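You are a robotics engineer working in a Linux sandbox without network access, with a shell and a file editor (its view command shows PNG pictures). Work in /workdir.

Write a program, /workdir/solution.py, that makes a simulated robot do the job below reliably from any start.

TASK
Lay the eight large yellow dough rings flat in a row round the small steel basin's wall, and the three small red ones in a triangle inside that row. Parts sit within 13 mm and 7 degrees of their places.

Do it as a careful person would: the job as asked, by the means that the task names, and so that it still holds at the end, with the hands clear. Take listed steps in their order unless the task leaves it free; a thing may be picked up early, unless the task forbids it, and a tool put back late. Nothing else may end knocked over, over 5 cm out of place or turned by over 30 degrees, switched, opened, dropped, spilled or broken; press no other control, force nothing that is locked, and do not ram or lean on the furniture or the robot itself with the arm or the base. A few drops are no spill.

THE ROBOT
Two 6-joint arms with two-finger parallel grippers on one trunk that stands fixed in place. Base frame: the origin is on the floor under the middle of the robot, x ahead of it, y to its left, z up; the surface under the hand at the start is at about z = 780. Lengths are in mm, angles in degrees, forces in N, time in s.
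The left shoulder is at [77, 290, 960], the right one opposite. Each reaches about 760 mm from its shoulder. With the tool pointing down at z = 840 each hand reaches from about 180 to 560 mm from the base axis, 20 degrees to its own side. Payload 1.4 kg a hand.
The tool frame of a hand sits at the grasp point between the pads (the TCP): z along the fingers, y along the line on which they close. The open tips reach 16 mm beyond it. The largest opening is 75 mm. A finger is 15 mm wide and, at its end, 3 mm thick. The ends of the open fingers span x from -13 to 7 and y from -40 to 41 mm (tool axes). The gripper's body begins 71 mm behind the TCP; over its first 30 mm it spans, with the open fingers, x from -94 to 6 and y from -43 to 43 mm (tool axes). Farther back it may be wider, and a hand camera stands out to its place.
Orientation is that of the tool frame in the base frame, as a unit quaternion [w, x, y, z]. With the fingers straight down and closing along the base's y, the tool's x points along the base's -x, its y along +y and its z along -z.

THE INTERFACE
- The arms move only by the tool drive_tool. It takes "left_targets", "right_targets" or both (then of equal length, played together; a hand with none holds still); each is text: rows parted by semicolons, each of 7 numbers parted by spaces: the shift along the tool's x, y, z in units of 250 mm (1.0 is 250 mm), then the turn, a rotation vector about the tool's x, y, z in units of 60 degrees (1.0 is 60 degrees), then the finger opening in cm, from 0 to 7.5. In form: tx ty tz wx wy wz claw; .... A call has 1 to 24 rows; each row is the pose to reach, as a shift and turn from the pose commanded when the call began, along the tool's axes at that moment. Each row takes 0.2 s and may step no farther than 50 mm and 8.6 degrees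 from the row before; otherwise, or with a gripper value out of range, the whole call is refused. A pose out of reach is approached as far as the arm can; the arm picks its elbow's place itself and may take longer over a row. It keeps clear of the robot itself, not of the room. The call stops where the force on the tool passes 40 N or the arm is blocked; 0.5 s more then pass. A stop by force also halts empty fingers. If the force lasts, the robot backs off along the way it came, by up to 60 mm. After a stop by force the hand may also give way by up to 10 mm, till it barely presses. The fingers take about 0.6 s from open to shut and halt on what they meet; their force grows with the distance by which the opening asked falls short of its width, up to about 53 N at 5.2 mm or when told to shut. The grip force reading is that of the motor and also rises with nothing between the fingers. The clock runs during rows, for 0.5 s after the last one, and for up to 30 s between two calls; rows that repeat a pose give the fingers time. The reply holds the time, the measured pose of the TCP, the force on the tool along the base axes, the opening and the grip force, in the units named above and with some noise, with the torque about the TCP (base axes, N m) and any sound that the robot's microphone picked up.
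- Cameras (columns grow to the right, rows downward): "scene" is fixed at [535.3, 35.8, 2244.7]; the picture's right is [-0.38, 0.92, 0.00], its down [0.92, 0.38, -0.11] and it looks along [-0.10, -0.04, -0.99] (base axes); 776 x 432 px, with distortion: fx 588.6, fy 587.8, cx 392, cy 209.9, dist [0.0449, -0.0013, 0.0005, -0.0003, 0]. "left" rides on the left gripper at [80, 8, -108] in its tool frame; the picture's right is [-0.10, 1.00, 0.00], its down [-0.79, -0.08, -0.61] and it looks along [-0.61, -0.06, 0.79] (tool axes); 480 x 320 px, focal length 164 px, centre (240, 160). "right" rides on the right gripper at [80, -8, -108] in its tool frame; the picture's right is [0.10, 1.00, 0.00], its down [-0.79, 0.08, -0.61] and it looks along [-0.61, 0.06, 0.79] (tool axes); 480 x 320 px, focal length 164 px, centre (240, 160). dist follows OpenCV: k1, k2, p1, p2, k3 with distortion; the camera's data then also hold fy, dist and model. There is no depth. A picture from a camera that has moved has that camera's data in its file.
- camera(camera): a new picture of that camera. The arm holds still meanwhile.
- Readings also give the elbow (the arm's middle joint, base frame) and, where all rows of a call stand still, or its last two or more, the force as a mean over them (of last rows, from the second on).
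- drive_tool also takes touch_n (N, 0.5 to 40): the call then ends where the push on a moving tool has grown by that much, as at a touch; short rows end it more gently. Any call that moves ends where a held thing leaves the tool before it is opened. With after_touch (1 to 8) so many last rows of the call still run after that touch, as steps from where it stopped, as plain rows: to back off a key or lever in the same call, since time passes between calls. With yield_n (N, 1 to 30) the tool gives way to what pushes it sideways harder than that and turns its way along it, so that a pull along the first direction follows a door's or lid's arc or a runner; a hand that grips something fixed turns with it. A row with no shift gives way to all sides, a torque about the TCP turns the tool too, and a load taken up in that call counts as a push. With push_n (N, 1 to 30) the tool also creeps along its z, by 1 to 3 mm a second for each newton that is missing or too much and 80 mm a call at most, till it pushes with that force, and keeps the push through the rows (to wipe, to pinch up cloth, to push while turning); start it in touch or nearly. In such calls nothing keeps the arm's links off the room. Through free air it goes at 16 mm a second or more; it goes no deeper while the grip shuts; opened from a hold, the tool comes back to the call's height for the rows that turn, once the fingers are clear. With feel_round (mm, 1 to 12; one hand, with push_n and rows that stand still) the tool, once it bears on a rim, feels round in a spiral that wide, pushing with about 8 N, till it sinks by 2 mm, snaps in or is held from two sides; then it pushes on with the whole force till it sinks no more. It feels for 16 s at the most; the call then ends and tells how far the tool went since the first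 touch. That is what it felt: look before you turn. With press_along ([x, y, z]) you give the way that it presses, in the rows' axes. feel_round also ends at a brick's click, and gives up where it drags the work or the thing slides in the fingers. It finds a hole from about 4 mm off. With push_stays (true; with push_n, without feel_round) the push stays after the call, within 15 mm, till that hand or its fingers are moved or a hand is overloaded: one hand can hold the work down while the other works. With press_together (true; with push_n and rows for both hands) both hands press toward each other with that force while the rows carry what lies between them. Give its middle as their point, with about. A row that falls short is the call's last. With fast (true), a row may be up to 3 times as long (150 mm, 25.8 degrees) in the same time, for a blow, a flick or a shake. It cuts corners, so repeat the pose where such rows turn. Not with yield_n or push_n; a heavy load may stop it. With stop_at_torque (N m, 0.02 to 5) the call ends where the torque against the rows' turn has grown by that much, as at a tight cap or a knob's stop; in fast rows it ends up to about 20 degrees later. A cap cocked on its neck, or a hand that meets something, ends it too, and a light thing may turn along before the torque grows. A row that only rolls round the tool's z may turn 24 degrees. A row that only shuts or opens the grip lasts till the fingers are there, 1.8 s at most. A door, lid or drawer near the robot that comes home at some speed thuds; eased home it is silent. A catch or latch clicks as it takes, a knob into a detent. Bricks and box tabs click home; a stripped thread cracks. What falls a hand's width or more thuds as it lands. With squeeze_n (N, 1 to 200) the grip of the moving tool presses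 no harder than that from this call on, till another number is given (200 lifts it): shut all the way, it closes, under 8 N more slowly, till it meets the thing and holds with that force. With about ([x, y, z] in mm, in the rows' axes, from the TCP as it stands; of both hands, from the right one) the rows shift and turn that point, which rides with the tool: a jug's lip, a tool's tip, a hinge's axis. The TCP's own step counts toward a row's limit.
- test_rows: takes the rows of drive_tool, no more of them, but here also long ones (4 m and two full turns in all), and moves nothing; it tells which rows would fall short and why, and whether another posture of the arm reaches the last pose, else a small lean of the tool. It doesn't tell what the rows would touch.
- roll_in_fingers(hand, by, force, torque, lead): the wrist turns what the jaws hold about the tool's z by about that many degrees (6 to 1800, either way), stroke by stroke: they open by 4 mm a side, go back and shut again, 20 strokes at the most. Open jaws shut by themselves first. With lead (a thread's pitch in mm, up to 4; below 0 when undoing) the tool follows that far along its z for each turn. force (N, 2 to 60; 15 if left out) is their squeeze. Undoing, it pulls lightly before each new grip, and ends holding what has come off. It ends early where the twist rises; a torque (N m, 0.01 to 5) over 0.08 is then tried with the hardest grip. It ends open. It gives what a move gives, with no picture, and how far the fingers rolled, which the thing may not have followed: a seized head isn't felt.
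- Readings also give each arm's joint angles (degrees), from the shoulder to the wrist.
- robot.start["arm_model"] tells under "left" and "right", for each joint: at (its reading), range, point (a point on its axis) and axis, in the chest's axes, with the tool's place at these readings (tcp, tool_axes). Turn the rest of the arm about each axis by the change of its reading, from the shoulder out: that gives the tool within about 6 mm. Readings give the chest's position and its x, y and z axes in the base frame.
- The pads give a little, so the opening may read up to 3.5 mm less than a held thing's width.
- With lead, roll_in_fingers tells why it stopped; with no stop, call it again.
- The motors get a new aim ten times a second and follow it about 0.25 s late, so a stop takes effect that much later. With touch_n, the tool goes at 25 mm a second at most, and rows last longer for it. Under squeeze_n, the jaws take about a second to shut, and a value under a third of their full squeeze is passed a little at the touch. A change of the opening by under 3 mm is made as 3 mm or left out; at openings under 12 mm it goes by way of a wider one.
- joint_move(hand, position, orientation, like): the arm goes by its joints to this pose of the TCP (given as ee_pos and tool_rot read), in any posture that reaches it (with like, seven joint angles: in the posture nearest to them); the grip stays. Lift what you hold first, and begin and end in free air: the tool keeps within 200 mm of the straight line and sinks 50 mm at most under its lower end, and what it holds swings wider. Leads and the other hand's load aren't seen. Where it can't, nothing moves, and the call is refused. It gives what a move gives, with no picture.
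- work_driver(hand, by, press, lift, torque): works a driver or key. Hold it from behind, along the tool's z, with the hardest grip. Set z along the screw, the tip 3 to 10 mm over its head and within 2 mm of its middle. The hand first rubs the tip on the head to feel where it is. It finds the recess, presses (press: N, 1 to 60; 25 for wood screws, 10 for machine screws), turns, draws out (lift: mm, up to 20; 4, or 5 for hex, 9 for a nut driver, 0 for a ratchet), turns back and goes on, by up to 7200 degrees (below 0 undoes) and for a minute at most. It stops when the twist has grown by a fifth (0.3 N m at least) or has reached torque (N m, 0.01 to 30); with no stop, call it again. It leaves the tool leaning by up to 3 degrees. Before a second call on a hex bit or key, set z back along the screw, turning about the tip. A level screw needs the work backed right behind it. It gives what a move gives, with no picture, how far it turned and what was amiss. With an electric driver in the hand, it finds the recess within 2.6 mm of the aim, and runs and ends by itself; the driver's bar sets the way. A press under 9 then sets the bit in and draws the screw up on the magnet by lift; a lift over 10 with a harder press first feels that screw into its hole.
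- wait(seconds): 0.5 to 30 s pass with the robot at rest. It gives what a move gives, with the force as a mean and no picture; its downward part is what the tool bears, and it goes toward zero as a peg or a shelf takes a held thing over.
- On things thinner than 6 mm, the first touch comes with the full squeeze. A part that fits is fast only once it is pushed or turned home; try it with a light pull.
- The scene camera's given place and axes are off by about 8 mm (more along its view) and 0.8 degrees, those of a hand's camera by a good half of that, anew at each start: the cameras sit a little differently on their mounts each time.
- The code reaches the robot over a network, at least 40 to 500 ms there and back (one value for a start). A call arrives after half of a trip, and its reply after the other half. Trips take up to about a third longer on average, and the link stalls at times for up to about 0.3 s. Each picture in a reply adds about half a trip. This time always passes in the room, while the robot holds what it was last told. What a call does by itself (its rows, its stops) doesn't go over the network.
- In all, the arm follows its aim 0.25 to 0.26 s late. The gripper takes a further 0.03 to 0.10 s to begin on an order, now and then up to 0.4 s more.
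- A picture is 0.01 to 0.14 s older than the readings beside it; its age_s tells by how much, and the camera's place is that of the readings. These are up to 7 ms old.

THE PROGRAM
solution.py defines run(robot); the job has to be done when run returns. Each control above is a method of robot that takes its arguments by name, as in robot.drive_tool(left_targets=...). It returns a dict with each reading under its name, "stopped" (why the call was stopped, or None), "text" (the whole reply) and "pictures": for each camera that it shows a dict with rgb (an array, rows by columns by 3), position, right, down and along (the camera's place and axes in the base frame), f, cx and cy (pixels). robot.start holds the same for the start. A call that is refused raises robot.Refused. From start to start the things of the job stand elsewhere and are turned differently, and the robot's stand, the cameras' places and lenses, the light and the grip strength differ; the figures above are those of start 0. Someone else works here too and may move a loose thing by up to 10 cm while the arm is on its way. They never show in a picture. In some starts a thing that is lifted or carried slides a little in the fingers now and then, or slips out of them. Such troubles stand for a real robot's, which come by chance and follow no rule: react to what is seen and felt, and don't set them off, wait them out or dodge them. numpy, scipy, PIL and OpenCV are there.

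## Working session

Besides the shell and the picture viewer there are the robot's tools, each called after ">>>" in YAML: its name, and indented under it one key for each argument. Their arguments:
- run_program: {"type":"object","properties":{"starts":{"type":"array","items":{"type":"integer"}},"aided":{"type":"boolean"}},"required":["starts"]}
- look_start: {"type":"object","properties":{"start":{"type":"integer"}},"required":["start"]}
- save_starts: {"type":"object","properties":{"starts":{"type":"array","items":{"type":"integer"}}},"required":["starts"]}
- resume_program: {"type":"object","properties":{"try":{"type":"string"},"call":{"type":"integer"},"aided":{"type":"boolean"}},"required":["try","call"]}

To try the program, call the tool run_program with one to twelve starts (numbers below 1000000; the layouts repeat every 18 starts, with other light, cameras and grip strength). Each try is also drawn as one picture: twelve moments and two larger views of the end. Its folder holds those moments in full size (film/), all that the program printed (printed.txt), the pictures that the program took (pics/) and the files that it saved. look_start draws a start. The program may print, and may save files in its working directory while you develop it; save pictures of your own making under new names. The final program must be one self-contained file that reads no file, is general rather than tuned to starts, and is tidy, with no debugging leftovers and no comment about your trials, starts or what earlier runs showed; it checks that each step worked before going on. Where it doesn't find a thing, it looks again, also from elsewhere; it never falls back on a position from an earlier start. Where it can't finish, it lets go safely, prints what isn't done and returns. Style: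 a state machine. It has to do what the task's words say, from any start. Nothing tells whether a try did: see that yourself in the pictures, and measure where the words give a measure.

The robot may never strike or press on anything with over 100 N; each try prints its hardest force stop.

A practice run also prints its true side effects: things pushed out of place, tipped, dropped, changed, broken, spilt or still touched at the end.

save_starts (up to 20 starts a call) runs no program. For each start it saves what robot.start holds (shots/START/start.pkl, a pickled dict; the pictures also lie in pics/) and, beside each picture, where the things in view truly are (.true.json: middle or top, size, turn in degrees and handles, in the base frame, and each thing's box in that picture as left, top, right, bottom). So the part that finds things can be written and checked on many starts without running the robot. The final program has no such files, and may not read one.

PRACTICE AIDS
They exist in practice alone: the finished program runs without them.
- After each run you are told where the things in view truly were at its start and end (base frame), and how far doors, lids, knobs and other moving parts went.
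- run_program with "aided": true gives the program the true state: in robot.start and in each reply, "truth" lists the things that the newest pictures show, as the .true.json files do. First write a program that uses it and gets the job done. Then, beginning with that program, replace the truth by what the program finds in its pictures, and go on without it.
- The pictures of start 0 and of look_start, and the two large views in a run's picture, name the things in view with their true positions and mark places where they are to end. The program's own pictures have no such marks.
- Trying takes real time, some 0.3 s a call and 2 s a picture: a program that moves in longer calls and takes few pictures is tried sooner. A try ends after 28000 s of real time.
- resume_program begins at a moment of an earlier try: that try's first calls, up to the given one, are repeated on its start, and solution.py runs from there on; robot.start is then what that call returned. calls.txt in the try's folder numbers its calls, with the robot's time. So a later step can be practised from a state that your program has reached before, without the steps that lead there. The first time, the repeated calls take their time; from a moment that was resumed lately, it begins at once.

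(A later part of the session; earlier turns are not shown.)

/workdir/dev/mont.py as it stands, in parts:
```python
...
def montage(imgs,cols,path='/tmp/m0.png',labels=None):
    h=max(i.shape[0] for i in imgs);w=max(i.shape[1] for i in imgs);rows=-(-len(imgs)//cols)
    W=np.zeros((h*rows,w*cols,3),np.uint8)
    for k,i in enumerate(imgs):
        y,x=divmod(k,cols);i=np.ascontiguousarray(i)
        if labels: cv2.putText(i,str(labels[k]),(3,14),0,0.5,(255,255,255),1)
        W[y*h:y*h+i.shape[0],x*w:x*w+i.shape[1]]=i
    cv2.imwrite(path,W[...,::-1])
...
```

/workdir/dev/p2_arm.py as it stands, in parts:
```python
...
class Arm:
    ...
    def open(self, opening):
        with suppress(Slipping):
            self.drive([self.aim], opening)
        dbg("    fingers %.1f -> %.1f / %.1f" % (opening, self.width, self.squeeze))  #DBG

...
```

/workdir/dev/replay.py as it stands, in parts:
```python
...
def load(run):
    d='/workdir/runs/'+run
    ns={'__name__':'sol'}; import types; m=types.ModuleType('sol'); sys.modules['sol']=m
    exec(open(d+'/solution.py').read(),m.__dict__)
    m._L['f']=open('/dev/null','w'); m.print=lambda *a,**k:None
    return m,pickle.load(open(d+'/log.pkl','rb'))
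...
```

```bash
cd /workdir/runs && sed -n 385,470p 049_start715/dbg.txt | cut -c1-200 | grep -v "in basin\|table \["; grep -n "offsets" 049_start715/dbg.txt | head -14 | cut -c1-200; ls 049_start715/pics | awk -F_ '$1>=594 && $1<=603'
```

```text
    fingers 69.4 -> 69.6 / 0.0
== SURVEY t=656 call=339
== DECIDE t=662 call=342
  transfer left yellow [502.1  70.1 804.8] tilt 66 -> [320.6  -4.5 789. ]  cost 18.6 slant -40 wrist [ -4.9 -40.4  20.6] tries 3
== APPROACH t=662 call=342
    fingers 69.4 -> 69.6 / 0.1
  hover d [-2.   7.7 -4.4] tilt 80 dir 23 q 0.61 guess tilt 66 dir 35 true d [-0.4  0.5  0.2] tilt 66
== SURVEY t=676 call=346
== DECIDE t=684 call=349
  transfer left yellow [502.   70.1 804.8] tilt 66 -> [320.6  -4.5 789. ]  cost 18.7 slant -40 wrist [ -4.7 -40.6  20.5] tries 4
== APPROACH t=684 call=349
    fingers 69.4 -> 69.6 / 0.1
  hover d [-0.3  7.6 -4.5] tilt 80 dir 23 q 0.57 guess tilt 66 dir 35 true d [-0.3  0.5  0.2] tilt 66
== SURVEY t=698 call=353
== DECIDE t=706 call=356
  transfer left yellow [502.   70.1 804.8] tilt 66 -> [320.5  -4.5 789. ]  cost 18.6 slant -40 wrist [ -4.7 -40.6  20.4] tries 5
== APPROACH t=706 call=356
    fingers 69.4 -> 69.6 / 0.0
  hover d [ 8.2 -6.7 -9.8] tilt 99 dir 20 q 0.59 guess tilt 66 dir 35 true d [-0.3  0.5  0.2] tilt 66
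== SURVEY t=720 call=360
== DECIDE t=728 call=363
  transfer left yellow [502.1  70.1 804.8] tilt 66 -> [320.5  -4.5 789. ]  cost 18.6 slant -40 wrist [ -4.8 -40.6  20.5] tries 6
== APPROACH t=728 call=363
    fingers 69.4 -> 69.6 / 0.1
  hover d [-0.2  5.9 -5.7] tilt 81 dir 24 q 0.60 guess tilt 66 dir 35 true d [-0.4  0.5  0.2] tilt 66
== SURVEY t=743 call=367
== DECIDE t=751 call=370
  transfer left yellow [502.1  70.1 804.8] tilt 66 -> [320.5  -4.5 789. ]  cost 18.6 slant -40 wrist [ -4.9 -40.4  20.5] tries 7
== APPROACH t=751 call=370
    fingers 69.4 -> 69.6 / 0.0
  hover d [-1.6  7.1 -4.6] tilt 81 dir 25 q 0.71 guess tilt 66 dir 35 true d [-0.5  0.5  0.2] tilt 66
== SURVEY t=765 call=374
== DECIDE t=773 call=377
  transfer right red [ 361.1 -331.   797. ] tilt 0 -> [421.1  -5.1 789. ]  cost 0.2 slant 5 wrist [ 4.1 -3.1 25.2] tries 0
== APPROACH t=773 call=377
    fingers 53.4 -> 53.0 / 0.0
  hover d [-1.4 -0.4  2.1] tilt 6 dir -6 q 0.90 guess tilt 0 dir 0 true d [ 0.2 -0.5  0. ] tilt 0
== GRASP t=785 call=381
  low 26 miss [1.5 0.4 1.6] d [ 0.1  0.9 -2. ] tilt 6 dir 16 q 0.87 guess tilt 0 dir 0 true d [ 0.2 -0.5  0. ] tilt 0
  low 13 miss [1.4 0.  1. ] d [ 1.1  0.6 -3.7] tilt 5 dir -2 q 0.91 guess tilt 0 dir 0 true d [ 0.2 -0.5  0. ] tilt 0
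  STOPPED drive_tool stopped in row 8 (right hand): the force on the tool changed by as much as was asked; the 
    stop at 0.1
  down [1.2 0.8 0. ] True bend 67
    fingers 40.5 -> 41.0 / 0.1
    fingers 38.9 -> 38.0 / 0.1
    fingers 35.9 -> 35.2 / 1.1
  held [-1.   0.  11.3] [5. 0.] -> d [-0.3  0.9 -0.9] [ 2.3 -2.9] q 0.58 sq 1.2 w 35.4 exp tilt 0 true d [-1.7 -2.3 -0.8] tilt 1
== CARRY t=799 call=392
  drop wrist [ -2.1  -5.8 110.8] closing vs radial 66 back vs inward 24 ring tilt 0 clear wall 50.7 rings 6.5
  held [-1.   0.  11.3] [5. 0.] -> d [ 0.5  0.2 -1.1] [-5.2  2.9] q 0.64 sq 2.5 w 35.2 exp tilt 0 true d [ 1.  -0.3  3.5] tilt 0
  rim [-3.6 -0.3  0.7] q 0.55
  near [-0.4  2.3  1.4] q0.9 [1.6 2.1 0.8] q0.9 [0.2 0.7 0. ] q0.8 [1.7 1.  0.9] q0.8 [ 2.   1.5 -0. ] q0.8 [2.6 1.6 0. ] q0.7 [-1.1  6.6  0.1] q0.7 [-0.2  1.4 -0.5] q0.6
  target [-3.  0.  0.] gap 2.1
== LAY t=808 call=395
  low 26 miss [-0.8  0.6 -1. ]
  held [-1.   0.  11.3] [5. 0.] -> d [ 0.3  0.3 -1. ] [-3.4  3.3] q 0.65 sq 2.1 w 35.2 exp tilt 0 true d [-1.9  1.5  2.5] tilt 0
  rim [-0.6 -1.1  0.5] q 0.34
  near [1.6 1.9 0.2] q0.9 [1.1 0.9 0.3] q0.9 [1.7 2.8 0.4] q0.8 [-1.4  5.4  0.2] q0.8 [ 2.   2.6 -0.1] q0.8 [-0.1  2.6 -0.9] q0.7 [3.7 2.5 0.1] q0.7
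  target [-3.  0.  0.] gap 2.1
  low 13 miss [-0.4  0.8  0.6]
  held [-1.   0.  11.3] [5. 0.] -> d [ 0.2  0.  -1. ] [-8.5 -4.8] q 0.63 sq 2.0 w 35.2 exp tilt 0 true d [-1.8  2.9  2.1] tilt 0
  rim [-0.2  0.3  0. ] q 0.31
  near [1.5 2.1 0.8] q0.9 [1.6 2.7 0. ] q0.8 [-0.1  2.3 -0.2] q0.8 [4.1 2.4 0.1] q0.7 [ 2.1  2.7 -0. ] q0.7 [ 4.8 -0.3 -0. ] q0.6
  target [-3.  0.  0.] gap 2.1
  STOPPED drive_tool stopped in row 8 (right hand): the force on the tool changed by as much as was asked; the 
    stop at 2.7
  laid [-0.5  1.1  2.7] True bend 60
    fingers 41.4 -> 41.2 / 0.1
== SURVEY t=822 call=403
  LAYERR red basin [-1.9  3.  -0.2] tilt 0 basin moved 0.0
== DECIDE t=832 call=407
  transfer right red [ 398.9 -266.1  792.1] tilt 31 -> [382.8 -27.1 789. ]  cost 0.8 slant -15 wrist [ 17.5  -1.2 -35.9] tries 0
7:left seen 2 rim [393.8 -19.  845.1] pairs 2 tips [1, 1] mount [-4.4 -2.4  3.5] offsets [-0.8  1.6  1.1  2.  -0.   0.7] [11.   2.8  0.3]
10:left seen 8 rim None pairs 6 tips [1, 2] mount [-4.  -2.4  3.5] offsets [-1.5 -0.4  2.6  2.8 -1.2 -0.2] [17.6 -5.   2.7]
13:left seen 9 rim None pairs 7 tips [2, 3] mount [-4.  -2.1  3.8] offsets [-1.2 -0.9  2.8  3.2 -0.8  0.1] [18.6 -6.4  3. ]
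15:left seen 6 rim [394.4  -3.4 816.6] pairs 6 tips [2, 3] mount [-4.  -2.1  3.8] offsets [-0.8 -1.5  3.   3.4 -0.7  0.5] [19.3 -4.7  2.6]
16:left seen 2 rim [394.2  -2.3 820.3] pairs 2 tips [2, 3] mount [-4.  -2.1  3.8] offsets [-0.5 -1.1  2.9  3.2 -0.3  0.7] [18.8 -4.9  3.1]
17:left seen 3 rim [392.3  -3.8 819.2] pairs 1 tips [2, 3] mount [-4.  -2.1  3.8] offsets [-0.9 -0.9  3.   2.9 -0.6  0.4] [18.5 -5.8  3.6]
19:right seen 3 rim [402.4  -2.4 815.3] pairs 2 tips [1, 1] mount [-7.1  3.  -1.6] offsets [-0.2  0.1  0.5 -0.  -1.4  1.4] [ -0.7 -10.5  -0.3]
22:right seen 5 rim None pairs 4 tips [1, 2] mount [-7.2  2.8 -0.8] offsets [-0.1  0.2  0.5 -0.  -1.5  1.4] [ 1.6 -9.5  0.2]
25:right seen 4 rim None pairs 4 tips [2, 3] mount [-7.   3.  -0.3] offsets [-0.1  0.1  0.4  0.1 -1.4  1.6] [ 1.  -9.4  0.3]
27:right seen 5 rim [397.6  -5.3 813.8] pairs 4 tips [2, 3] mount [-7.   3.  -0.3] offsets [ 0.7 -0.8  1.2  0.1 -0.9  2.4] [  3.3 -11.2   0.8]
28:right seen 2 rim [393.9  -5.1 817.8] pairs 3 tips [2, 3] mount [-7.   3.  -0.3] offsets [ 0.3 -0.4  1.1 -0.2 -1.2  1.8] [  2.6 -11.    1. ]
29:right seen 3 rim [395.9  -6.6 815.7] pairs 3 tips [2, 3] mount [-7.   3.  -0.3] offsets [ 0.4 -0.3  1.  -0.3 -1.1  1.8] [  1.7 -10.8   0.8]
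38:left seen 5 rim [393.2  -3.7 816.9] pairs 4 tips [2, 3] mount [-4.  -2.1  3.8] offsets [-0.6 -1.2  2.7  3.6 -0.3  0.7] [19.7 -5.3  1.8]
350:left seen 4 rim None pairs 3 tips [2, 3] mount [-4.  -2.1  3.8] offsets [-0.8  0.1  0.7  5.  -0.8  0.2] [18.1 -3.3 -1.2]
595_left.json
595_left.png
597_left.json
597_left.png
599_left.json
599_left.png
601_left.json
601_left.png
603_left.json
603_left.png
```

```bash
cd /workdir/dev && cat p5_dbg.py; cat build.sh; cat t_bottle.py; cat mont.py
```

```text
# ---- development wrapper
import pickle, time, traceback
np.set_printoptions(precision=1, suppress=True, linewidth=200)
LIMIT = 2000
_L = {"log": [], "truth": {}, "clock": 0.0, "f": None, "t0": time.time()}

def dbg(*a):
    if _L["f"] is None: _L["f"] = open("dbg.txt", "w")
    if a and a[0] == "==": a = a + ("t=%.0f call=%d" % (_L["clock"], len(_L["log"])),)
    print(*a, file=_L["f"], flush=True)

def _true(kind, point):
    """True ring nearest to a table-frame point; returns it with its centre in the table frame."""
    off = _L.get("off")
    c = [x for x in _L["truth"].get("last", []) if "dough ring" in x["name"] and kind in x["name"]]
    if off is None or not c: return None
    x = min(c, key=lambda x: apart(off(np.array(x["centre"])), point))
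    return off(np.array(x["centre"])), x["tilt"]

def dbg_table(t):
    T = _L["truth"].get("last", [])
    s = ""
    b = [x for x in T if "small steel basin" in x["name"]]
    if b:
        b = np.array(b[0]["centre"]); d = at_height(t.basin - b, 0)
        B = np.array([x["centre"] for x in T if "dough ring" in x["name"]]); A = np.array([r.centre for r in t.rings])
        if "off" not in _L:
            D = apart(A[:, None], B + d); j = D.argmin(1); ok = D.min(1) < 25
            za, zb = A[ok, 0] + 1j * A[ok, 1], B[j[ok], 0] + 1j * B[j[ok], 1]
            k = np.linalg.lstsq(np.c_[zb, np.ones(len(zb))], za, rcond=None)[0]
            _L["off"] = lambda p: np.array([(k[0] * (p[0] + 1j * p[1]) + k[1]).real, (k[0] * (p[0] + 1j * p[1]) + k[1]).imag, p[2]])
            dbg("  scene scale %.4f turn %.2f" % (abs(k[0]), np.angle(k[0], deg=True)))
        s = "basin err %s TRUE " % (t.basin - _L["off"](b))[:2] + " ".join("r%.1f/a%.0f/z%.1f/t%.0f" % (apart(c, b), bearing(c - b), c[2], x["tilt"]) for x in T if "dough ring" in x["name"] for c in [np.array(x["centre"])] if apart(c, b) < 119)
    if _L.get("laid") and "off" in _L:
        kind, target, R, b0 = _L.pop("laid"); x = _true(kind, target)
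        if x: dbg("  LAYERR", kind, "basin" if apart(target, b0) < 119 else "board", (x[0] - target) @ R, "tilt %.0f" % x[1], "basin moved %.1f" % apart(b0, t.basin))
    dbg("  table", t.basin[:2], len(t.rings), "placed", sum(map(t.is_placed, t.rings)), "phase", {k: round(float(v)) for k, v in t.phase.items()}, s)
    dbg("   in basin", " ".join("r%.1f/a%.0f%s" % (apart(r.centre, t.basin), bearing(r.centre - t.basin), "F" * r.faulty) for r in t.rings if t.holds(r.centre)))

def dbg_transfer(t, place):
    a = t.arm; j = a.solve(t.grip.position, t.grip.rotation); w = (a.kinematics.gearing @ j + a.kinematics.zero)[3:]
    dbg("  transfer", a.side, t.ring.kind, t.ring.centre, "tilt %.0f" % t.ring.tilt, "->", t.place, "" if place is None or place is t.place else "RELAY", "cost %.1f" % t.cost, "slant %.0f" % np.degrees(np.arcsin(t.grip.normal[0])), "wrist", w, "tries", t.ring.tries)

def dbg_drop(arm, t, place, R):
    j = arm.solve(arm.over(place, R, 0), R); w = (arm.kinematics.gearing @ j + arm.kinematics.zero)[3:]
    dbg("  drop wrist", w, "closing vs radial %.0f" % ((bearing(R[:, 1]) - bearing(place - t.basin) + 90) % 180 - 90), "back vs inward %.0f" % angle_between(unit(at_height(R[:, 0], 0)), unit(at_height(place - t.basin, 0))), "ring tilt %.0f" % arm.held.carried(np.zeros(3), R).tilt, "clear wall %.1f rings %.1f" % _clear(arm, t, place, R))

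def _clear(arm, t, place, R):
    p = arm.over(place, R, 0); pts = p + np.vstack([finger(GRIP[arm.held.kind], s).reshape(-1, 3) for s in (-1, 1)]) @ R.T
    return t.wall_distance(pts).min(), min([r.distance(pts).min() for r in t.rings] + [99])

def dbg_seen(tag, arm, ring, seen):
    x = _true(ring.kind, ring.centre)
    dbg(" ", tag, "NONE" if seen is None else "d %s tilt %.0f dir %.0f q %.2f" % (seen.centre - ring.centre, seen.tilt, bearing(seen.normal), seen.quality), "guess tilt %.0f dir %.0f" % (ring.tilt, bearing(ring.normal)), "" if x is None else "true d %s tilt %.0f" % (x[0] - ring.centre, x[1]))

def dbg_held(arm, g, seen):
    p, R = arm.pose(); h = seen.in_tool(p, R) if seen else None
    x = _true(g.kind, g.carried(p, R).centre)
    dbg("  held", g.centre, np.degrees(np.arcsin(g.normal[:2])), "->", "NONE" if h is None else "d %s %s q %.2f" % (h.centre - g.centre, np.degrees(np.arcsin(h.normal[:2]) - np.arcsin(g.normal[:2])), seen.quality), "sq %.1f w %.1f" % (arm.squeeze, arm.width), "exp tilt %.0f" % g.carried(p, R).tilt, "" if x is None else "true d %s tilt %.0f" % ((x[0] - p) @ R - g.centre, x[1]))

def dbg_neighbours(t, seen):
    out = []
    for r in seen:
        x = _true(r.kind, r.centre); k = t.ring_at(r.kind, r.centre, 12)
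        out.append("%s%s q%.1f" % ("NEW" if k is None else "", r.centre - (x[0] if x else k.centre if k else 0), r.quality))
    if out: dbg("  near", *out)

def dbg_inspect(t, ring, seen, normal):
    x = _true(ring.kind, ring.centre)
    dbg("  inspect", ring.kind, "n", len(seen), "tilt %.1f" % angle_between(normal, UP), "single", np.array([s.tilt for s in seen]), "q", np.array([s.quality * 10 for s in seen]), "gaps", np.sort(t.gaps(ring.kind, ring.centre, ring))[:2], "" if x is None else "true tilt %.1f" % x[1])

def dbg_laid(job):
    _L["laid"] = (job.transfer.ring.kind, job.target.copy(), job.rotation, job.table.basin.copy())

class _Spy:
    def __init__(self, robot):
        self._r, self.start, self.Refused = robot, robot.start, robot.Refused
    def __getattr__(self, name):
        def call(**kw):
            r = getattr(self._r, name)(**kw)
            _L["clock"] = r.get("clock", _L["clock"])
            if r.get("truth"):
                T = r["truth"]; _L["truth"]["last"] = T.get("things", T) if isinstance(T, dict) else T
            _L["log"].append((name, kw, r))
            if _L["clock"] > LIMIT: raise KeyError("dev limit")
            if r.get("stopped"): dbg("  STOPPED", name, r["stopped"][:90])
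            return r
        return call

INJECT = True
class _Faulty(Job):
    """Practice only: injects faults."""
    def __init__(self, robot):
        super().__init__(robot)
        self.rng = np.random.default_rng(int(abs(sum(robot.start["left_ee_pos"]) * 1000 + sum(robot.start["right_ee_pos"]) * 77)))
        self.left = 2; self.last = None; self.shove = 99
        if False:
            find, blind, rng = globals()["find_rings"], [], self.rng
            def hiding(view, *a):
                rings = find(view, *a)
                if view.lens.any():
                    if not blind: blind.append(rings[rng.integers(len(rings))].centre); dbg("INJECT blind", blind[0])
                    rings = [r for r in rings if apart(r.centre, blind[0]) > 15]
                return rings
            globals()["find_rings"] = hiding
    def decide(self):
        if sum(map(self.table.is_placed, self.table.rings)) >= self.shove:
            self.shove = 99; sh = self.rng.permutation(SHIFTS[(norm(SHIFTS) > 35) & (norm(SHIFTS) < 65) & (abs(SHIFTS[:, 1]) > 20)])
            sh = sh[farthest(self.arms, self.table.places("yellow") + sh[:, None]) < REACH]
            if self.may_slide(sh): dbg("INJECT slide"); return State.SLIDE
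        return super().decide()
    def wanted(self, p):
        n = sum(self.table.holds(r.centre) for r in self.table.rings)
        ok = self.left and self.last is not self.transfer.ring and self.table.holds(self.transfer.place) and n >= 2 and self.rng.random() < p
        if ok: self.left -= 1; self.last = self.transfer.ring
        return ok
    def carry(self):
        arm, place = self.transfer.arm, self.transfer.place
        R = plan_drop(arm, self.table, place)
        out = unit(at_height(place - self.table.basin, 0)) * self.rng.choice([self.rng.uniform(12, 32), self.rng.uniform(42, 62)])
        if R is not None and np.isfinite(arm.strain(at_height(arm.over(place, R, 0) + 1.2 * out, TRAVEL_Z + arm.overhang(R)), R)) and self.wanted(0.4):
            part = 1.0
            p0, R0 = arm.pose(); goal = arm.solve(at_height(arm.over(place, R, 0) + out + np.r_[self.rng.normal(0, 2, 2), 0], TRAVEL_Z + arm.overhang(R)), R)
            path = arm.kinematics.between(arm.joints, goal)
            arm.follow([path[min(int(np.arccos(1 - 2 * part) / np.pi * len(path)), len(path) - 1)]])
            o = arm.opening; arm.open(o + 6); arm.open(o)
            dbg("INJECT drop part %.2f" % part, arm.pose()[0], "r %.0f" % apart(arm.pose()[0], self.table.basin))
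        return super().carry()
    def line_up(self):
        instead = super().line_up()
        if not instead and self.transfer.arm.pose()[0][2] < 822 and self.wanted(0.0):
            d = self.rng.uniform(7, 14) * heading(self.rng.uniform(0, 360)); self.target = self.target + d
            dbg("INJECT offset", d)
        return instead

def run(robot):
    try:
        _L["job"] = (_Faulty if INJECT else Job)(_Spy(robot)); _L["job"].run()
    except Exception:
        dbg(traceback.format_exc()); print(traceback.format_exc()[-300:])
    finally:
        print("clock %.0f calls %d real %.0f" % (_L["clock"], len(_L["log"]), time.time() - _L["t0"]))
        pickle.dump((robot.start, _L["log"]), open("log.pkl", "wb"))
#!/bin/bash
cd /workdir/dev
if [ "$1" = final ]; then cat p0_head.py p1_vision.py p2_arm.py p3_plan.py p4_job.py | grep -v '#DBG' > ../solution.py
else cat p0_head.py p1_vision.py p2_arm.py p3_plan.py p4_job.py p5_dbg.py > ../solution.py; fi
python -m py_compile ../solution.py && wc -l ../solution.py
from rec import *
run=sys.argv[1]; st,log=pickle.load(open('/workdir/runs/%s/log.pkl'%run,'rb')); last={}
for i,(n,k,r) in enumerate([('s',{},st)]+log):
    T=r.get('truth'); T=T.get('things',T) if isinstance(T,dict) else T
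    for x in T or []:
        if 'bottle' in x['name'] and 'centre' in x:
            c=np.array(x['centre'])
            if x['name'] not in last or norm(c-last[x['name']][1])>3: print(i-1,x['name'],c,x.get('size'),x.get('tilt'),'last seen',last.get(x['name'],[None])[0])
            last[x['name']]=(i-1,c)
import sys,pickle,numpy as np,cv2
def montage(imgs,cols,path='/tmp/m0.png',labels=None):
    h=max(i.shape[0] for i in imgs);w=max(i.shape[1] for i in imgs);rows=-(-len(imgs)//cols)
    W=np.zeros((h*rows,w*cols,3),np.uint8)
    for k,i in enumerate(imgs):
        y,x=divmod(k,cols);i=np.ascontiguousarray(i)
        if labels: cv2.putText(i,str(labels[k]),(3,14),0,0.5,(255,255,255),1)
        W[y*h:y*h+i.shape[0],x*w:x*w+i.shape[1]]=i
    cv2.imwrite(path,W[...,::-1])
def crop(im,x0,y0,x1,y1,s): return cv2.resize(im[y0:y1,x0:x1],None,fx=s,fy=s,interpolation=cv2.INTER_CUBIC)
```

```bash
cd /workdir/dev && export OMP_NUM_THREADS=1 && cat rec.py | head -40 && python - <<'E'
import sys,pickle,numpy as np,cv2
sys.path.insert(0,'.')
from mont import *
st,log=pickle.load(open('/workdir/runs/049_start715/log.pkl','rb'))
ims=[];lab=[]
for i in range(592,604):
    n,k,r=log[i]
    if n=='camera':
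        p=r['pictures'][k['camera']]; ims.append(p['rgb']); lab.append('%d %s'%(i,k['camera']))
print(lab)
montage(ims[:4],2,labels=lab[:4])
E
```

```text
from mont import *
import glob
exec(''.join(open(f).read() for f in ('p0_head.py','p1_vision.py','p2_arm.py','p3_plan.py')))
np.set_printoptions(precision=1,suppress=True,linewidth=190)
def dbg(*a): pass
dbg_held=dbg
def looks(runs,pred=lambda l:True):
    for run in runs:
        rec=pickle.load(open('/tmp/rec_%s.pkl'%run,'rb')); st,log=pickle.load(open('/workdir/runs/%s/log.pkl'%run,'rb'))
        k,c=rec['off']
        for l in rec['looks']:
            if not pred(l): continue
            r=log[l['call']][2]; T=r.get('truth'); T=T.get('things',T) if isinstance(T,dict) else T
            def off(p): z=k*complex(p[0],p[1])+c; return np.array([z.real,z.imag,p[2]])
            l.update(run=run,pic=r['pictures'][l['side']],truth=[(x['name'],np.array(x['centre']),off(x['centre']),x.get('tilt'),x) for x in T or [] if 'centre' in x and ('dough ring' in x['name'] or 'small steel basin' in x['name'])],squeeze=log[l['call']-1][2].get(l['side']+'_gripper_force'),start=st)
            l['R']=l['axes']@l['mount_axes'].T; l['p']=l['position']-l['R']@l['mount']
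            yield l
def view_of(l,hide=True):
    v=View(l['pic']); v.position,v.axes=l['position'].copy(),l['axes'].copy(); w=l['width']
    parts=[corners(((-30,9),np.array([-1,1])*max(48,w/2+28),(-100,-66)))]
    for side in (-1,1): parts+=[finger(w,side)[:11],finger(w,side)[10:]]
    if hide:
        for part in parts: v.hide(l['p']+part@l['R'].T)
    return v
def draw(im,v,pts,col,S,o=(0,0)):
    for p in v.project(pts):
        if np.isfinite(p).all() and abs(p).max()<5000: cv2.circle(im,(int((p[0]+.5-o[0])*S),int((p[1]+.5-o[1])*S)),1,col,-1)
RUNS=sorted(f[9:-4] for f in glob.glob('/tmp/rec_*.pkl'))
['593 scene', '595 left', '598 scene', '602 left']
```

View /tmp/m0.png

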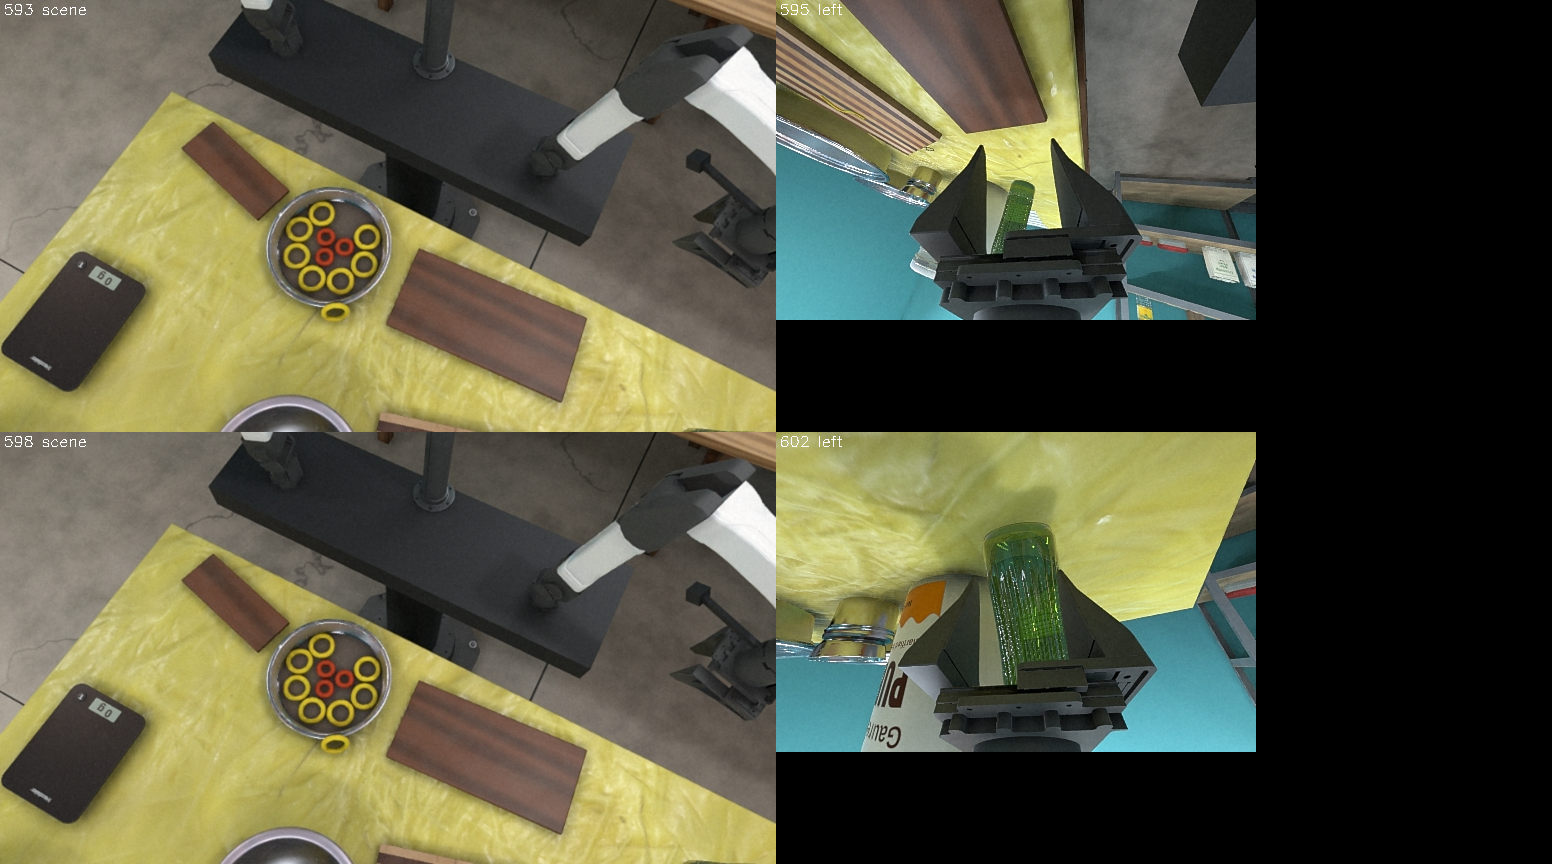

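```bash
cd /workdir/runs && grep -n "INJECT" 049_start723/dbg.txt; n=$(grep -n "INJECT" 049_start723/dbg.txt | tail -1 | cut -d: -f1); sed -n "$((n-2)),$((n+75))p" 049_start723/dbg.txt | cut -c1-230 | grep -v "fingers\|STOPPED"
```

```text
522:INJECT drop part 1.00 [ 327.5 -157.   857.5] r 130
629:INJECT drop part 1.00 [ 418.3 -224.3  857.5] r 75
INJECT drop part 1.00 [ 418.3 -224.3  857.5] r 75
  drop wrist [ 0.7  1.8 23.7] closing vs radial 72 back vs inward 18 ring tilt 0 clear wall 58.6 rings 8.6
  held [-1.  0. 11.] [0. 0.] -> d [  0.2 -10.    1.1] [-22.1  -3.2] q 0.69 sq 0.1 w 35.0 exp tilt 0 true d [-41.7  -8.2  58.3] tilt 0
  rim [-0.5  0.2 -2.7] q 0.61
  near [-2.2  1.7 -0.5] q0.9 [-0.7  0.8 -0.2] q0.8 [1.7 3.3 0.2] q0.8 [-1.   2.7  0.3] q0.7 [1.9 2.8 0.8] q0.5 [-0.6  3.1  1.2] q0.5 NEW[ 1.2  2.9 -6.9] q0.7
  target [0. 0. 0.] gap 6.3
== LAY t=993 call=529
  low 26 miss [ 0.2 -0.3 -0.5]
  held [-1.  0. 11.] [0. 0.] -> d [-15.6  -9.5  -0.5] [-10.  -12.3] q 0.77 sq 0.0 w 35.0 exp tilt 0 true d [-40.6  -8.1  26.6] tilt 0
  rim [ 1.5  0.7 -1.6] q 0.52
  near [-1.7  2.1 -0.4] q0.8 [1.3 4.  0.2] q0.8 [-0.2  1.6  0.1] q0.8 [-0.3  2.5 -0.5] q0.7 [-1.7  1.9  1.9] q0.7 [ 1.3  2.8 -0.7] q0.5 NEW[ 0.9  2.6 -2.7] q0.8
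  target [0. 0. 0.] gap 6.3
  low 13 miss [-0.6 -0.4 -1.1]
  held [-1.  0. 11.] [0. 0.] -> NONE sq 0.0 w 35.0 exp tilt 0 true d [-41.3  -8.1  13.6] tilt 0
== SURVEY t=1005 call=536
  table [ 455.9 -159.7] 11 placed 9 phase {'yellow': 0, 'red': 0} basin err [0.3 0.9] TRUE r75.0/a46/z789.0/t0 r75.0/a-179/z789.0/t180 r75.7/a-44/z789.0/t0 r76.0/a-1/z789.0/t0 r77.0/a-89/z789.0/t0 r75.7/a-132/z789.0/t0 r75.7/a136/
   in basin r75.7/a-1 r75.1/a46 r76.4/a88 r75.2/a-45 r76.9/a136 r75.4/a-179 r77.3/a-89 r77.1/a-133 r24.6/a1 r76.4/a-120
== DECIDE t=1011 call=539
== INSPECT t=1011 call=539
  inspect yellow n 2 tilt 3.2 single [4.1 6.5] q [6.1 5.1] gaps [-4.2 -1. ] true tilt 0.0
== SURVEY t=1032 call=546
  table [ 455.9 -159.7] 11 placed 9 phase {'yellow': 0, 'red': 0} basin err [0.3 0.9] TRUE r75.0/a46/z789.0/t0 r75.0/a-179/z789.0/t180 r75.7/a-44/z789.0/t0 r76.0/a-1/z789.0/t0 r77.0/a-89/z789.0/t0 r75.7/a-132/z789.0/t0 r75.7/a136/
   in basin r75.7/a-1 r75.1/a46 r76.4/a88 r75.1/a-45 r75.4/a-179 r77.0/a136 r77.2/a-89 r77.1/a-133 r24.5/a1 r76.3/a-120
== DECIDE t=1040 call=549
  transfer right red [ 357.1 -363.5  797. ] tilt 0 -> [ 443.1 -181.8  789. ]  cost 0.0 slant 0 wrist [ 0.7  1.8 28.5] tries 0
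== APPROACH t=1040 call=549
  hover d [ 2.1  2.1 -3.1] tilt 1 dir 109 q 0.90 guess tilt 0 dir 0 true d [ 0.5 -0.3  0. ] tilt 0
== GRASP t=1055 call=553
  low 26 miss [-2.   1.8  0.6] d [ 2.1  0.2 -4.9] tilt 3 dir 80 q 0.84 guess tilt 0 dir 0 true d [ 0.5 -0.3  0. ] tilt 0
  low 13 miss [-1.9  1.1  0.2] d [ 2.5  0.7 -4.3] tilt 3 dir 89 q 0.83 guess tilt 0 dir 0 true d [ 0.5 -0.3  0. ] tilt 0
    stop at 2.6
  down [-0.9  1.3 -2.6] True bend 59
  held [-1.  0. 11.] [0. 0.] -> d [ 2.7  0.7 -2. ] [5.3 4.6] q 0.68 sq 1.4 w 34.7 exp tilt 0 true d [ 1.5 -0.7 -0.1] tilt 0
== CARRY t=1069 call=564
  drop wrist [ 0.7  1.8 34.6] closing vs radial 84 back vs inward 6 ring tilt 0 clear wall 61.6 rings 7.9
  held [-1.  0. 11.] [0. 0.] -> d [1.8 1.9 0.6] [-0.8 -3.7] q 0.75 sq 1.2 w 34.7 exp tilt 1 true d [ 2.  -1.4 -0.8] tilt 0
  rim [-1.1  1.  -2.5] q 0.60
  near [-0.3 -0.4 -0. ] q0.9 [-2.6  1.7 -0.9] q0.9 [0.5 3.3 0. ] q0.8 [-1.1  2.5  0.1] q0.7 [-2.9  0.8  0.2] q0.7 [ 1.   2.6 -0.2] q0.6 [-0.2  2.9  0.8] q0.5 NEW[-37.8 -13.4   0. ] q0.5 [ 0.3  3.  -5.9] q0.7
  target [0. 0. 0.] gap 6.2
== LAY t=1072 call=566
  low 26 miss [-0.2 -0.   0.7]
  held [-1.  0. 11.] [0. 0.] -> d [1.6 1.8 0.4] [ 1.5 -6.2] q 0.75 sq 1.6 w 34.7 exp tilt 0 true d [3.8 0.7 1.4] tilt 1
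  rim [ 1.6  0.5 -1.4] q 0.50
  near [ 0.6  4.9 -0.5] q0.8 [0.3 0.4 0.2] q0.7 [-2.1  1.8 -0.6] q0.7 [-1.1  2.6  0.5] q0.7 [-1.3  2.9  1.3] q0.6 [ 0.9  3.4 -0.2] q0.6 [ 0.2  3.3 -3. ] q0.7
  target [0. 0. 0.] gap 6.2
  low 13 miss [ 1.1 -0.4  1.1]
  held [-1.  0. 11.] [0. 0.] -> d [ 1.4  1.6 -0.1] [2.1 0.1] q 0.75 sq 1.4 w 34.7 exp tilt 0 true d [ 2.3 -0.9  1.7] tilt 0
  rim [ 0.2  0.4 -0.8] q 0.53
  near [ 0.3  5.  -0.2] q0.8 [-2.3  1.7 -0.3] q0.7 [-0.5  2.4 -0.5] q0.7 [0.5 0.7 0.2] q0.7 [0.5 3.1 0.5] q0.7 [-1.2  2.7  1.4] q0.6 [ 0.5  2.7 -1.8] q0.7 [1.6 2.9 0.1] q0.6
  target [0. 0. 0.] gap 6.2
    stop at 2.2
  laid [ 0.7 -0.   2.2] True bend 66
== SURVEY t=1088 call=574
  LAYERR red basin [ 1.5 -2.8  0. ] tilt 0 basin moved 0.0
  table [ 455.9 -159.7] 11 placed 10 phase {'yellow': 0, 'red': 0} basin err [0.3 0.9] TRUE r75.0/a46/z789.0/t0 r75.0/a-179/z789.0/t180 r75.7/a-44/z789.0/t0 r76.0/a-1/z789.0/t0 r77.0/a-89/z789.0/t0 r75.7/a-132/z789.0/t0 r75.7/a136
   in basin r75.7/a-1 r75.1/a46 r76.5/a88 r75.2/a-45 r75.4/a-179 r76.9/a136 r77.2/a-89 r77.2/a-133 r26.5/a-116 r76.4/a-120 r24.6/a1
== DECIDE t=1093 call=577
== SEARCH t=1093 call=577
== SURVEY t=1105 call=580
  table [ 455.9 -159.7] 11 placed 10 phase {'yellow': 0, 'red': 0} basin err [0.3 0.9] TRUE r75.0/a46/z789.0/t0 r75.0/a-179/z789.0/t180 r75.7/a-44/z789.0/t0 r76.0/a-1/z789.0/t0 r77.0/a-89/z789.0/t0 r75.7/a-132/z789.0/t0 r75.7/a136
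   in basin r75.6/a-1 r75.1/a46 r76.5/a88 r75.2/a-45 r75.4/a-179 r77.2/a135 r77.1/a-89 r77.2/a-133 r26.5/a-116 r24.5/a1 r76.4/a-120
== DECIDE t=1111 call=583
== SEARCH t=1111 call=583
== SURVEY t=1120 call=585
  table [ 455.9 -159.7] 11 placed 10 phase {'yellow': 0, 'red': 0} basin err [0.3 0.8] TRUE r75.0/a46/z789.0/t0 r75.0/a-179/z789.0/t180 r75.7/a-44/z789.0/t0 r76.0/a-1/z789.0/t0 r77.0/a-89/z789.0/t0 r75.7/a-132/z789.0/t0 r75.7/a136
   in basin r75.7/a-1 r75.1/a46 r76.5/a88 r75.0/a-45 r75.4/a-179 r77.2/a135 r77.2/a-89 r77.0/a-133 r26.4/a-116 r24.5/a1 r76.4/a-120
== DECIDE t=1126 call=588
== SEARCH t=1126 call=588
```

```bash
cd /workdir/runs && cat 049_start727/printed.txt | tail; grep -n "INJECT\|transfer.*red" 049_start727/dbg.txt | cut -c1-200; grep -n "sq [4-9]\|sq [0-9][0-9]\|/ [4-9]\.\|/ [0-9][0-9]\." 049_start727/dbg.txt | cut -c1-200
```

```text
A yellow ring seems to have left the fingers.
A yellow ring seems to have left the fingers.
All rings lie in their places.
clock 1041 calls 529 real 2000
310:INJECT drop part 1.00 [ 418.5 -196.9  861.9] r 96
384:INJECT drop part 1.00 [395.8 -42.9 860.1] r 122
483:  transfer right red [ 394.1 -326.8  797. ] tilt 0 -> [ 509. -127.  789.]  cost 0.0 slant 0 wrist [ -4.3  -1.2 -41.9] tries 0
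523:  transfer right red [ 313.2 -406.7  790.8] tilt 25 -> [ 470.8 -149.   789. ]  cost 0.6 slant 10 wrist [-20.1   0.2  33.5] tries 0
561:  transfer right red [ 413.9 -519.4  792.7] tilt 34 -> [ 470.6 -104.9  789. ]  cost 1.1 slant -20 wrist [  8.3   5.2 -33.3] tries 0
565:  transfer right red [ 413.9 -519.4  791.3] tilt 28 -> [ 470.6 -104.9  789. ]  cost 0.6 slant -10 wrist [ 11.5   6.2 -27.1] tries 1
580:  transfer right red [ 413.6 -518.7  797. ] tilt 0 -> [ 470.6 -104.9  789. ]  cost 0.0 slant 0 wrist [-4.4 -1.2 55.7] tries 1
584:  transfer right red [ 413.6 -518.7  790.9] tilt 25 -> [ 470.6 -104.9  789. ]  cost 0.9 slant -20 wrist [ 0.8  0.6 -9.1] tries 2
```

```bash
cd /workdir/runs && sed -n "480,625p" 049_start727/dbg.txt | cut -c1-200 | grep -v "in basin\|table \[\|STOPPED\|  near\|  rim\|  target"; tail -12 049_start723/dbg.txt | cut -c1-150
```

```text
== DECIDE t=828 call=417
  transfer right red [ 394.1 -326.8  797. ] tilt 0 -> [ 509. -127.  789.]  cost 0.0 slant 0 wrist [ -4.3  -1.2 -41.9] tries 0
== APPROACH t=828 call=417
    fingers 53.4 -> 53.4 / 0.0
  hover d [-1.7 -1.1  1.2] tilt 3 dir 24 q 0.95 guess tilt 0 dir 0 true d [-0.2 -0.1  0. ] tilt 0
== GRASP t=841 call=421
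  low 26 miss [-0.3  0.3 -0.8] d [-0.8  0.6  1.3] tilt 3 dir 41 q 0.93 guess tilt 0 dir 0 true d [-0.2 -0.1  0. ] tilt 0
  low 13 miss [-2.1  1.4 -1.3] d [-0.3  0.   0.2] tilt 3 dir 38 q 0.90 guess tilt 0 dir 0 true d [-0.2 -0.1  0. ] tilt 0
    stop at -1.0
  down [-0.4  1.2  1. ] True bend 59
    fingers 40.1 -> 40.2 / 0.0
    fingers 38.1 -> 37.5 / 0.5
    fingers 35.4 -> 33.8 / 2.1
  held [-1.  0. 11.] [0. 0.] -> d [ 1.5  0.4 -1.3] [-0.5 -1.7] q 0.63 sq 2.1 w 33.8 exp tilt 0 true d [ 0.7  2.  -0.3] tilt 0
== CARRY t=856 call=432
  drop wrist [ -4.3  -1.2 -45.8] closing vs radial 66 back vs inward 156 ring tilt 0 clear wall 32.2 rings 7.9
  held [-1.  0. 11.] [0. 0.] -> d [ 1.6 -0.1 -1.6] [-0.6  0.5] q 0.80 sq 2.7 w 33.8 exp tilt 1 true d [ 1.5 -1.9 -0.7] tilt 0
== LAY t=860 call=434
  low 26 miss [ 0.7  0.7 -2.1]
  held [-1.  0. 11.] [0. 0.] -> d [ 1.7 -0.1 -1.6] [-0.5 -0.8] q 0.75 sq 2.4 w 33.8 exp tilt 0 true d [ 0.5 -1.3  0.3] tilt 0
  low 13 miss [ 1.8 -1.1  0.1]
  held [-1.  0. 11.] [0. 0.] -> d [ 1.5 -0.2 -1.6] [-1.  0.] q 0.73 sq 2.2 w 33.8 exp tilt 0 true d [-0.1 -1.4  0.5] tilt 0
    stop at 1.8
  laid [ 2.3 -0.8  1.8] True bend 38
    fingers 41.4 -> 41.9 / 0.0
== SURVEY t=875 call=442
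  LAYERR red basin [-2.9 -1.5  0. ] tilt 0 basin moved 0.1
== DECIDE t=881 call=445
  transfer right red [ 313.2 -406.7  790.8] tilt 25 -> [ 470.8 -149.   789. ]  cost 0.6 slant 10 wrist [-20.1   0.2  33.5] tries 0
== APPROACH t=881 call=445
    fingers 53.4 -> 53.8 / 0.1
  hover d [-2.1 -0.8  2.2] tilt 26 dir 180 q 0.91 guess tilt 25 dir 180 true d [-0.1  0.5  0.2] tilt 24
== GRASP t=892 call=449
  low 26 miss [-0.7 -0.4 -0.4] d [-1.3 -0.4  0.5] tilt 25 dir 172 q 0.87 guess tilt 26 dir 180 true d [-0.1  0.5 -0.1] tilt 24
  low 13 miss [-1.  -1.9 -1.2] d [ 0.8 -0.1 -1.5] tilt 24 dir 177 q 0.90 guess tilt 26 dir 180 true d [-0.1  0.5 -0.1] tilt 24
  down [-1.4 -0.9  0.8] False bend 27
    fingers 40.1 -> 39.8 / 0.0
    fingers 37.7 -> 36.8 / 1.4
    fingers 34.7 -> 33.4 / 2.0
  held [-1.1 -0.  12.3] [11.2  0.3] -> d [ 1.1  0.4 -0.4] [12.2  6.3] q 0.68 sq 2.5 w 33.4 exp tilt 26 true d [-0.   1.6 -0.2] tilt 25
== CARRY t=908 call=461
  drop wrist [ 5.  -4.7 19. ] closing vs radial 78 back vs inward 12 ring tilt 8 clear wall 48.8 rings 8.5
  held [-1.1 -0.  12.3] [11.2  0.3] -> d [ 2.1  0.6 -0.2] [-6.4 -1.8] q 0.74 sq 2.3 w 33.4 exp tilt 1 true d [ 2.8 -0.9 -0.5] tilt 1
== LAY t=913 call=463
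  low 26 miss [ 1.5  0.9 -0.7]
  held [-1.1 -0.  12.3] [11.2  0.3] -> d [ 2.1  0.4 -1.2] [-0.4  5. ] q 0.76 sq 2.5 w 33.4 exp tilt 2 true d [ 3.2  0.2 -0.3] tilt 0
  low 13 miss [ 0.8  1.1 -0.8]
  held [-1.1 -0.  12.3] [11.2  0.3] -> d [ 1.8  0.  -1.3] [-0.2  2.8] q 0.74 sq 2.4 w 33.4 exp tilt 1 true d [ 2.2 -0.7  0.8] tilt 0
    stop at 1.0
  laid [1.5 1.4 1. ] True bend 36
    fingers 41.4 -> 41.4 / 0.2
== SURVEY t=929 call=471
  LAYERR red basin [-0.2 -0.5 -0. ] tilt 0 basin moved 0.1
== DECIDE t=935 call=474
  transfer right red [ 413.9 -519.4  792.7] tilt 34 -> [ 470.6 -104.9  789. ]  cost 1.1 slant -20 wrist [  8.3   5.2 -33.3] tries 0
== APPROACH t=935 call=474
    fingers 53.4 -> 53.4 / 0.1
  hover d [-1.2 -1.  -0.6] tilt 28 dir -65 q 0.90 guess tilt 34 dir -70 true d [ 0.2  0.5 -0.7] tilt 30
  transfer right red [ 413.9 -519.4  791.3] tilt 28 -> [ 470.6 -104.9  789. ]  cost 0.6 slant -10 wrist [ 11.5   6.2 -27.1] tries 1
  hover d [ 0.1 -0.2 -0.9] tilt 28 dir -63 q 0.89 guess tilt 28 dir -65 true d [0.2 0.5 0.7] tilt 30
== GRASP t=947 call=479
  low 26 miss [-0.4  0.3  0.6] d [-0.1 -0.4 -0.7] tilt 28 dir -64 q 0.91 guess tilt 28 dir -63 true d [0.2 0.5 0.6] tilt 30
  low 13 miss [ 0.2  0.3 -2. ] d [ 0.1 -0.1 -0.1] tilt 28 dir -64 q 0.87 guess tilt 28 dir -63 true d [0.2 0.5 0.6] tilt 30
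  down [-1.3  0.5  0.4] False bend 45
    fingers 40.1 -> 40.2 / 0.1
    fingers 38.1 -> 37.5 / 0.1
    fingers 35.4 -> 35.4 / 0.1
  held [-1.  -0.   9.9] [-10.3   0.8] -> NONE sq 0.1 w 35.4 exp tilt 27 true d [-17.8  -1.4  60.2] tilt 30
    fingers 53.4 -> 53.4 / 0.0
== SURVEY t=969 call=494
== DECIDE t=974 call=497
  transfer right red [ 413.6 -518.7  797. ] tilt 0 -> [ 470.6 -104.9  789. ]  cost 0.0 slant 0 wrist [-4.4 -1.2 55.7] tries 1
== APPROACH t=974 call=497
    fingers 53.4 -> 53.4 / 0.0
  hover d [ 1.9 -0.4 -8.4] tilt 25 dir -44 q 0.87 guess tilt 0 dir 0 true d [ 0.4 -0.3 -5. ] tilt 30
  transfer right red [ 413.6 -518.7  790.9] tilt 25 -> [ 470.6 -104.9  789. ]  cost 0.9 slant -20 wrist [ 0.8  0.6 -9.1] tries 2
  hover d [  2.9  -3.5 -10.2] tilt 27 dir -54 q 0.80 guess tilt 25 dir -44 true d [ 0.4 -0.3  1.1] tilt 30
== GRASP t=991 call=503
  low 26 miss [-2.1 -0.8  0.9] d [ 2.2 -2.  -5.2] tilt 27 dir -55 q 0.83 guess tilt 27 dir -54 true d [ 0.4 -0.3  0.9] tilt 30
  low 13 miss [-1.7 -0.7 -1. ] d [ 1.9 -1.2 -5.1] tilt 28 dir -58 q 0.76 guess tilt 27 dir -54 true d [ 0.4 -0.3  0.9] tilt 30
    stop at 1.3
  down [-1.3 -1.3 -1.5] False bend 59
    fingers 39.7 -> 39.3 / 0.1
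    fingers 37.2 -> 36.3 / 0.0
    fingers 34.2 -> 33.6 / 0.6
  held [-1.   0.   9.7] [-20.7  -4.1] -> d [ 2.2 -0.  -0.7] [-1.9 -1.8] q 0.85 sq 1.5 w 33.6 exp tilt 26 true d [ 5.2 -1.6 -2.9] tilt 31
== CARRY t=1006 call=514
  drop wrist [-3.3 18.7 92.1] closing vs radial 90 back vs inward 180 ring tilt 4 clear wall 58.7 rings 10.4
  held [-1.   0.   9.7] [-20.7  -4.1] -> d [1.3 1.  0.2] [-1.9 -2.8] q 0.85 sq 1.1 w 33.6 exp tilt 4 true d [ 6.6  0.4 -4.7] tilt 9
== LAY t=1016 call=517
  low 26 miss [-0.5  0.   0.3]
  held [-1.   0.   9.7] [-20.7  -4.1] -> d [ 1.6  0.4 -0.7] [-1.6 -0.9] q 0.81 sq 1.0 w 33.6 exp tilt 4 true d [ 4.2  0.4 -5.3] tilt 9
  low 13 miss [ 0.9  2.2 -0.1]
  held [-1.   0.   9.7] [-20.7  -4.1] -> d [ 1.7  0.3 -0.7] [-2.2 -1.5] q 0.88 sq 1.0 w 33.6 exp tilt 4 true d [ 6.  -0.3 -4.5] tilt 9
    stop at 1.9
  laid [2.9 1.3 1.9] True bend 62
    fingers 41.4 -> 41.6 / 0.1
== SURVEY t=1032 call=525
  LAYERR red basin [ 4.4 -2.8 -1.6] tilt 0 basin moved 0.1
== DECIDE t=1041 call=529
== FINISH t=1041 call=529
== DECIDE t=1111 call=583
== SEARCH t=1111 call=583
== SURVEY t=1120 call=585
  table [ 455.9 -159.7] 11 placed 10 phase {'yellow': 0, 'red': 0} basin err [0.3 0.8] TRUE r75.0/a46/z789.0/t0 r75.0/a-179/z789.0/t180 r75.7/a-44/z78
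   in basin r75.7/a-1 r75.1/a46 r76.5/a88 r75.0/a-45 r75.4/a-179 r77.2/a135 r77.2/a-89 r77.0/a-133 r26.4/a-116 r24.5/a1 r76.4/a-120
== DECIDE t=1126 call=588
== SEARCH t=1126 call=588
== SURVEY t=1135 call=590
  table [ 455.9 -159.7] 11 placed 10 phase {'yellow': 0, 'red': 0} basin err [0.3 0.9] TRUE r75.0/a46/z789.0/t0 r75.0/a-179/z789.0/t180 r75.7/a-44/z78
   in basin r75.7/a-1 r75.1/a46 r76.4/a88 r75.2/a-45 r75.4/a-179 r77.0/a136 r77.1/a-89 r77.1/a-133 r26.5/a-116 r24.5/a1 r76.4/a-120
== DECIDE t=1140 call=593
== FINISH t=1140 call=593
```

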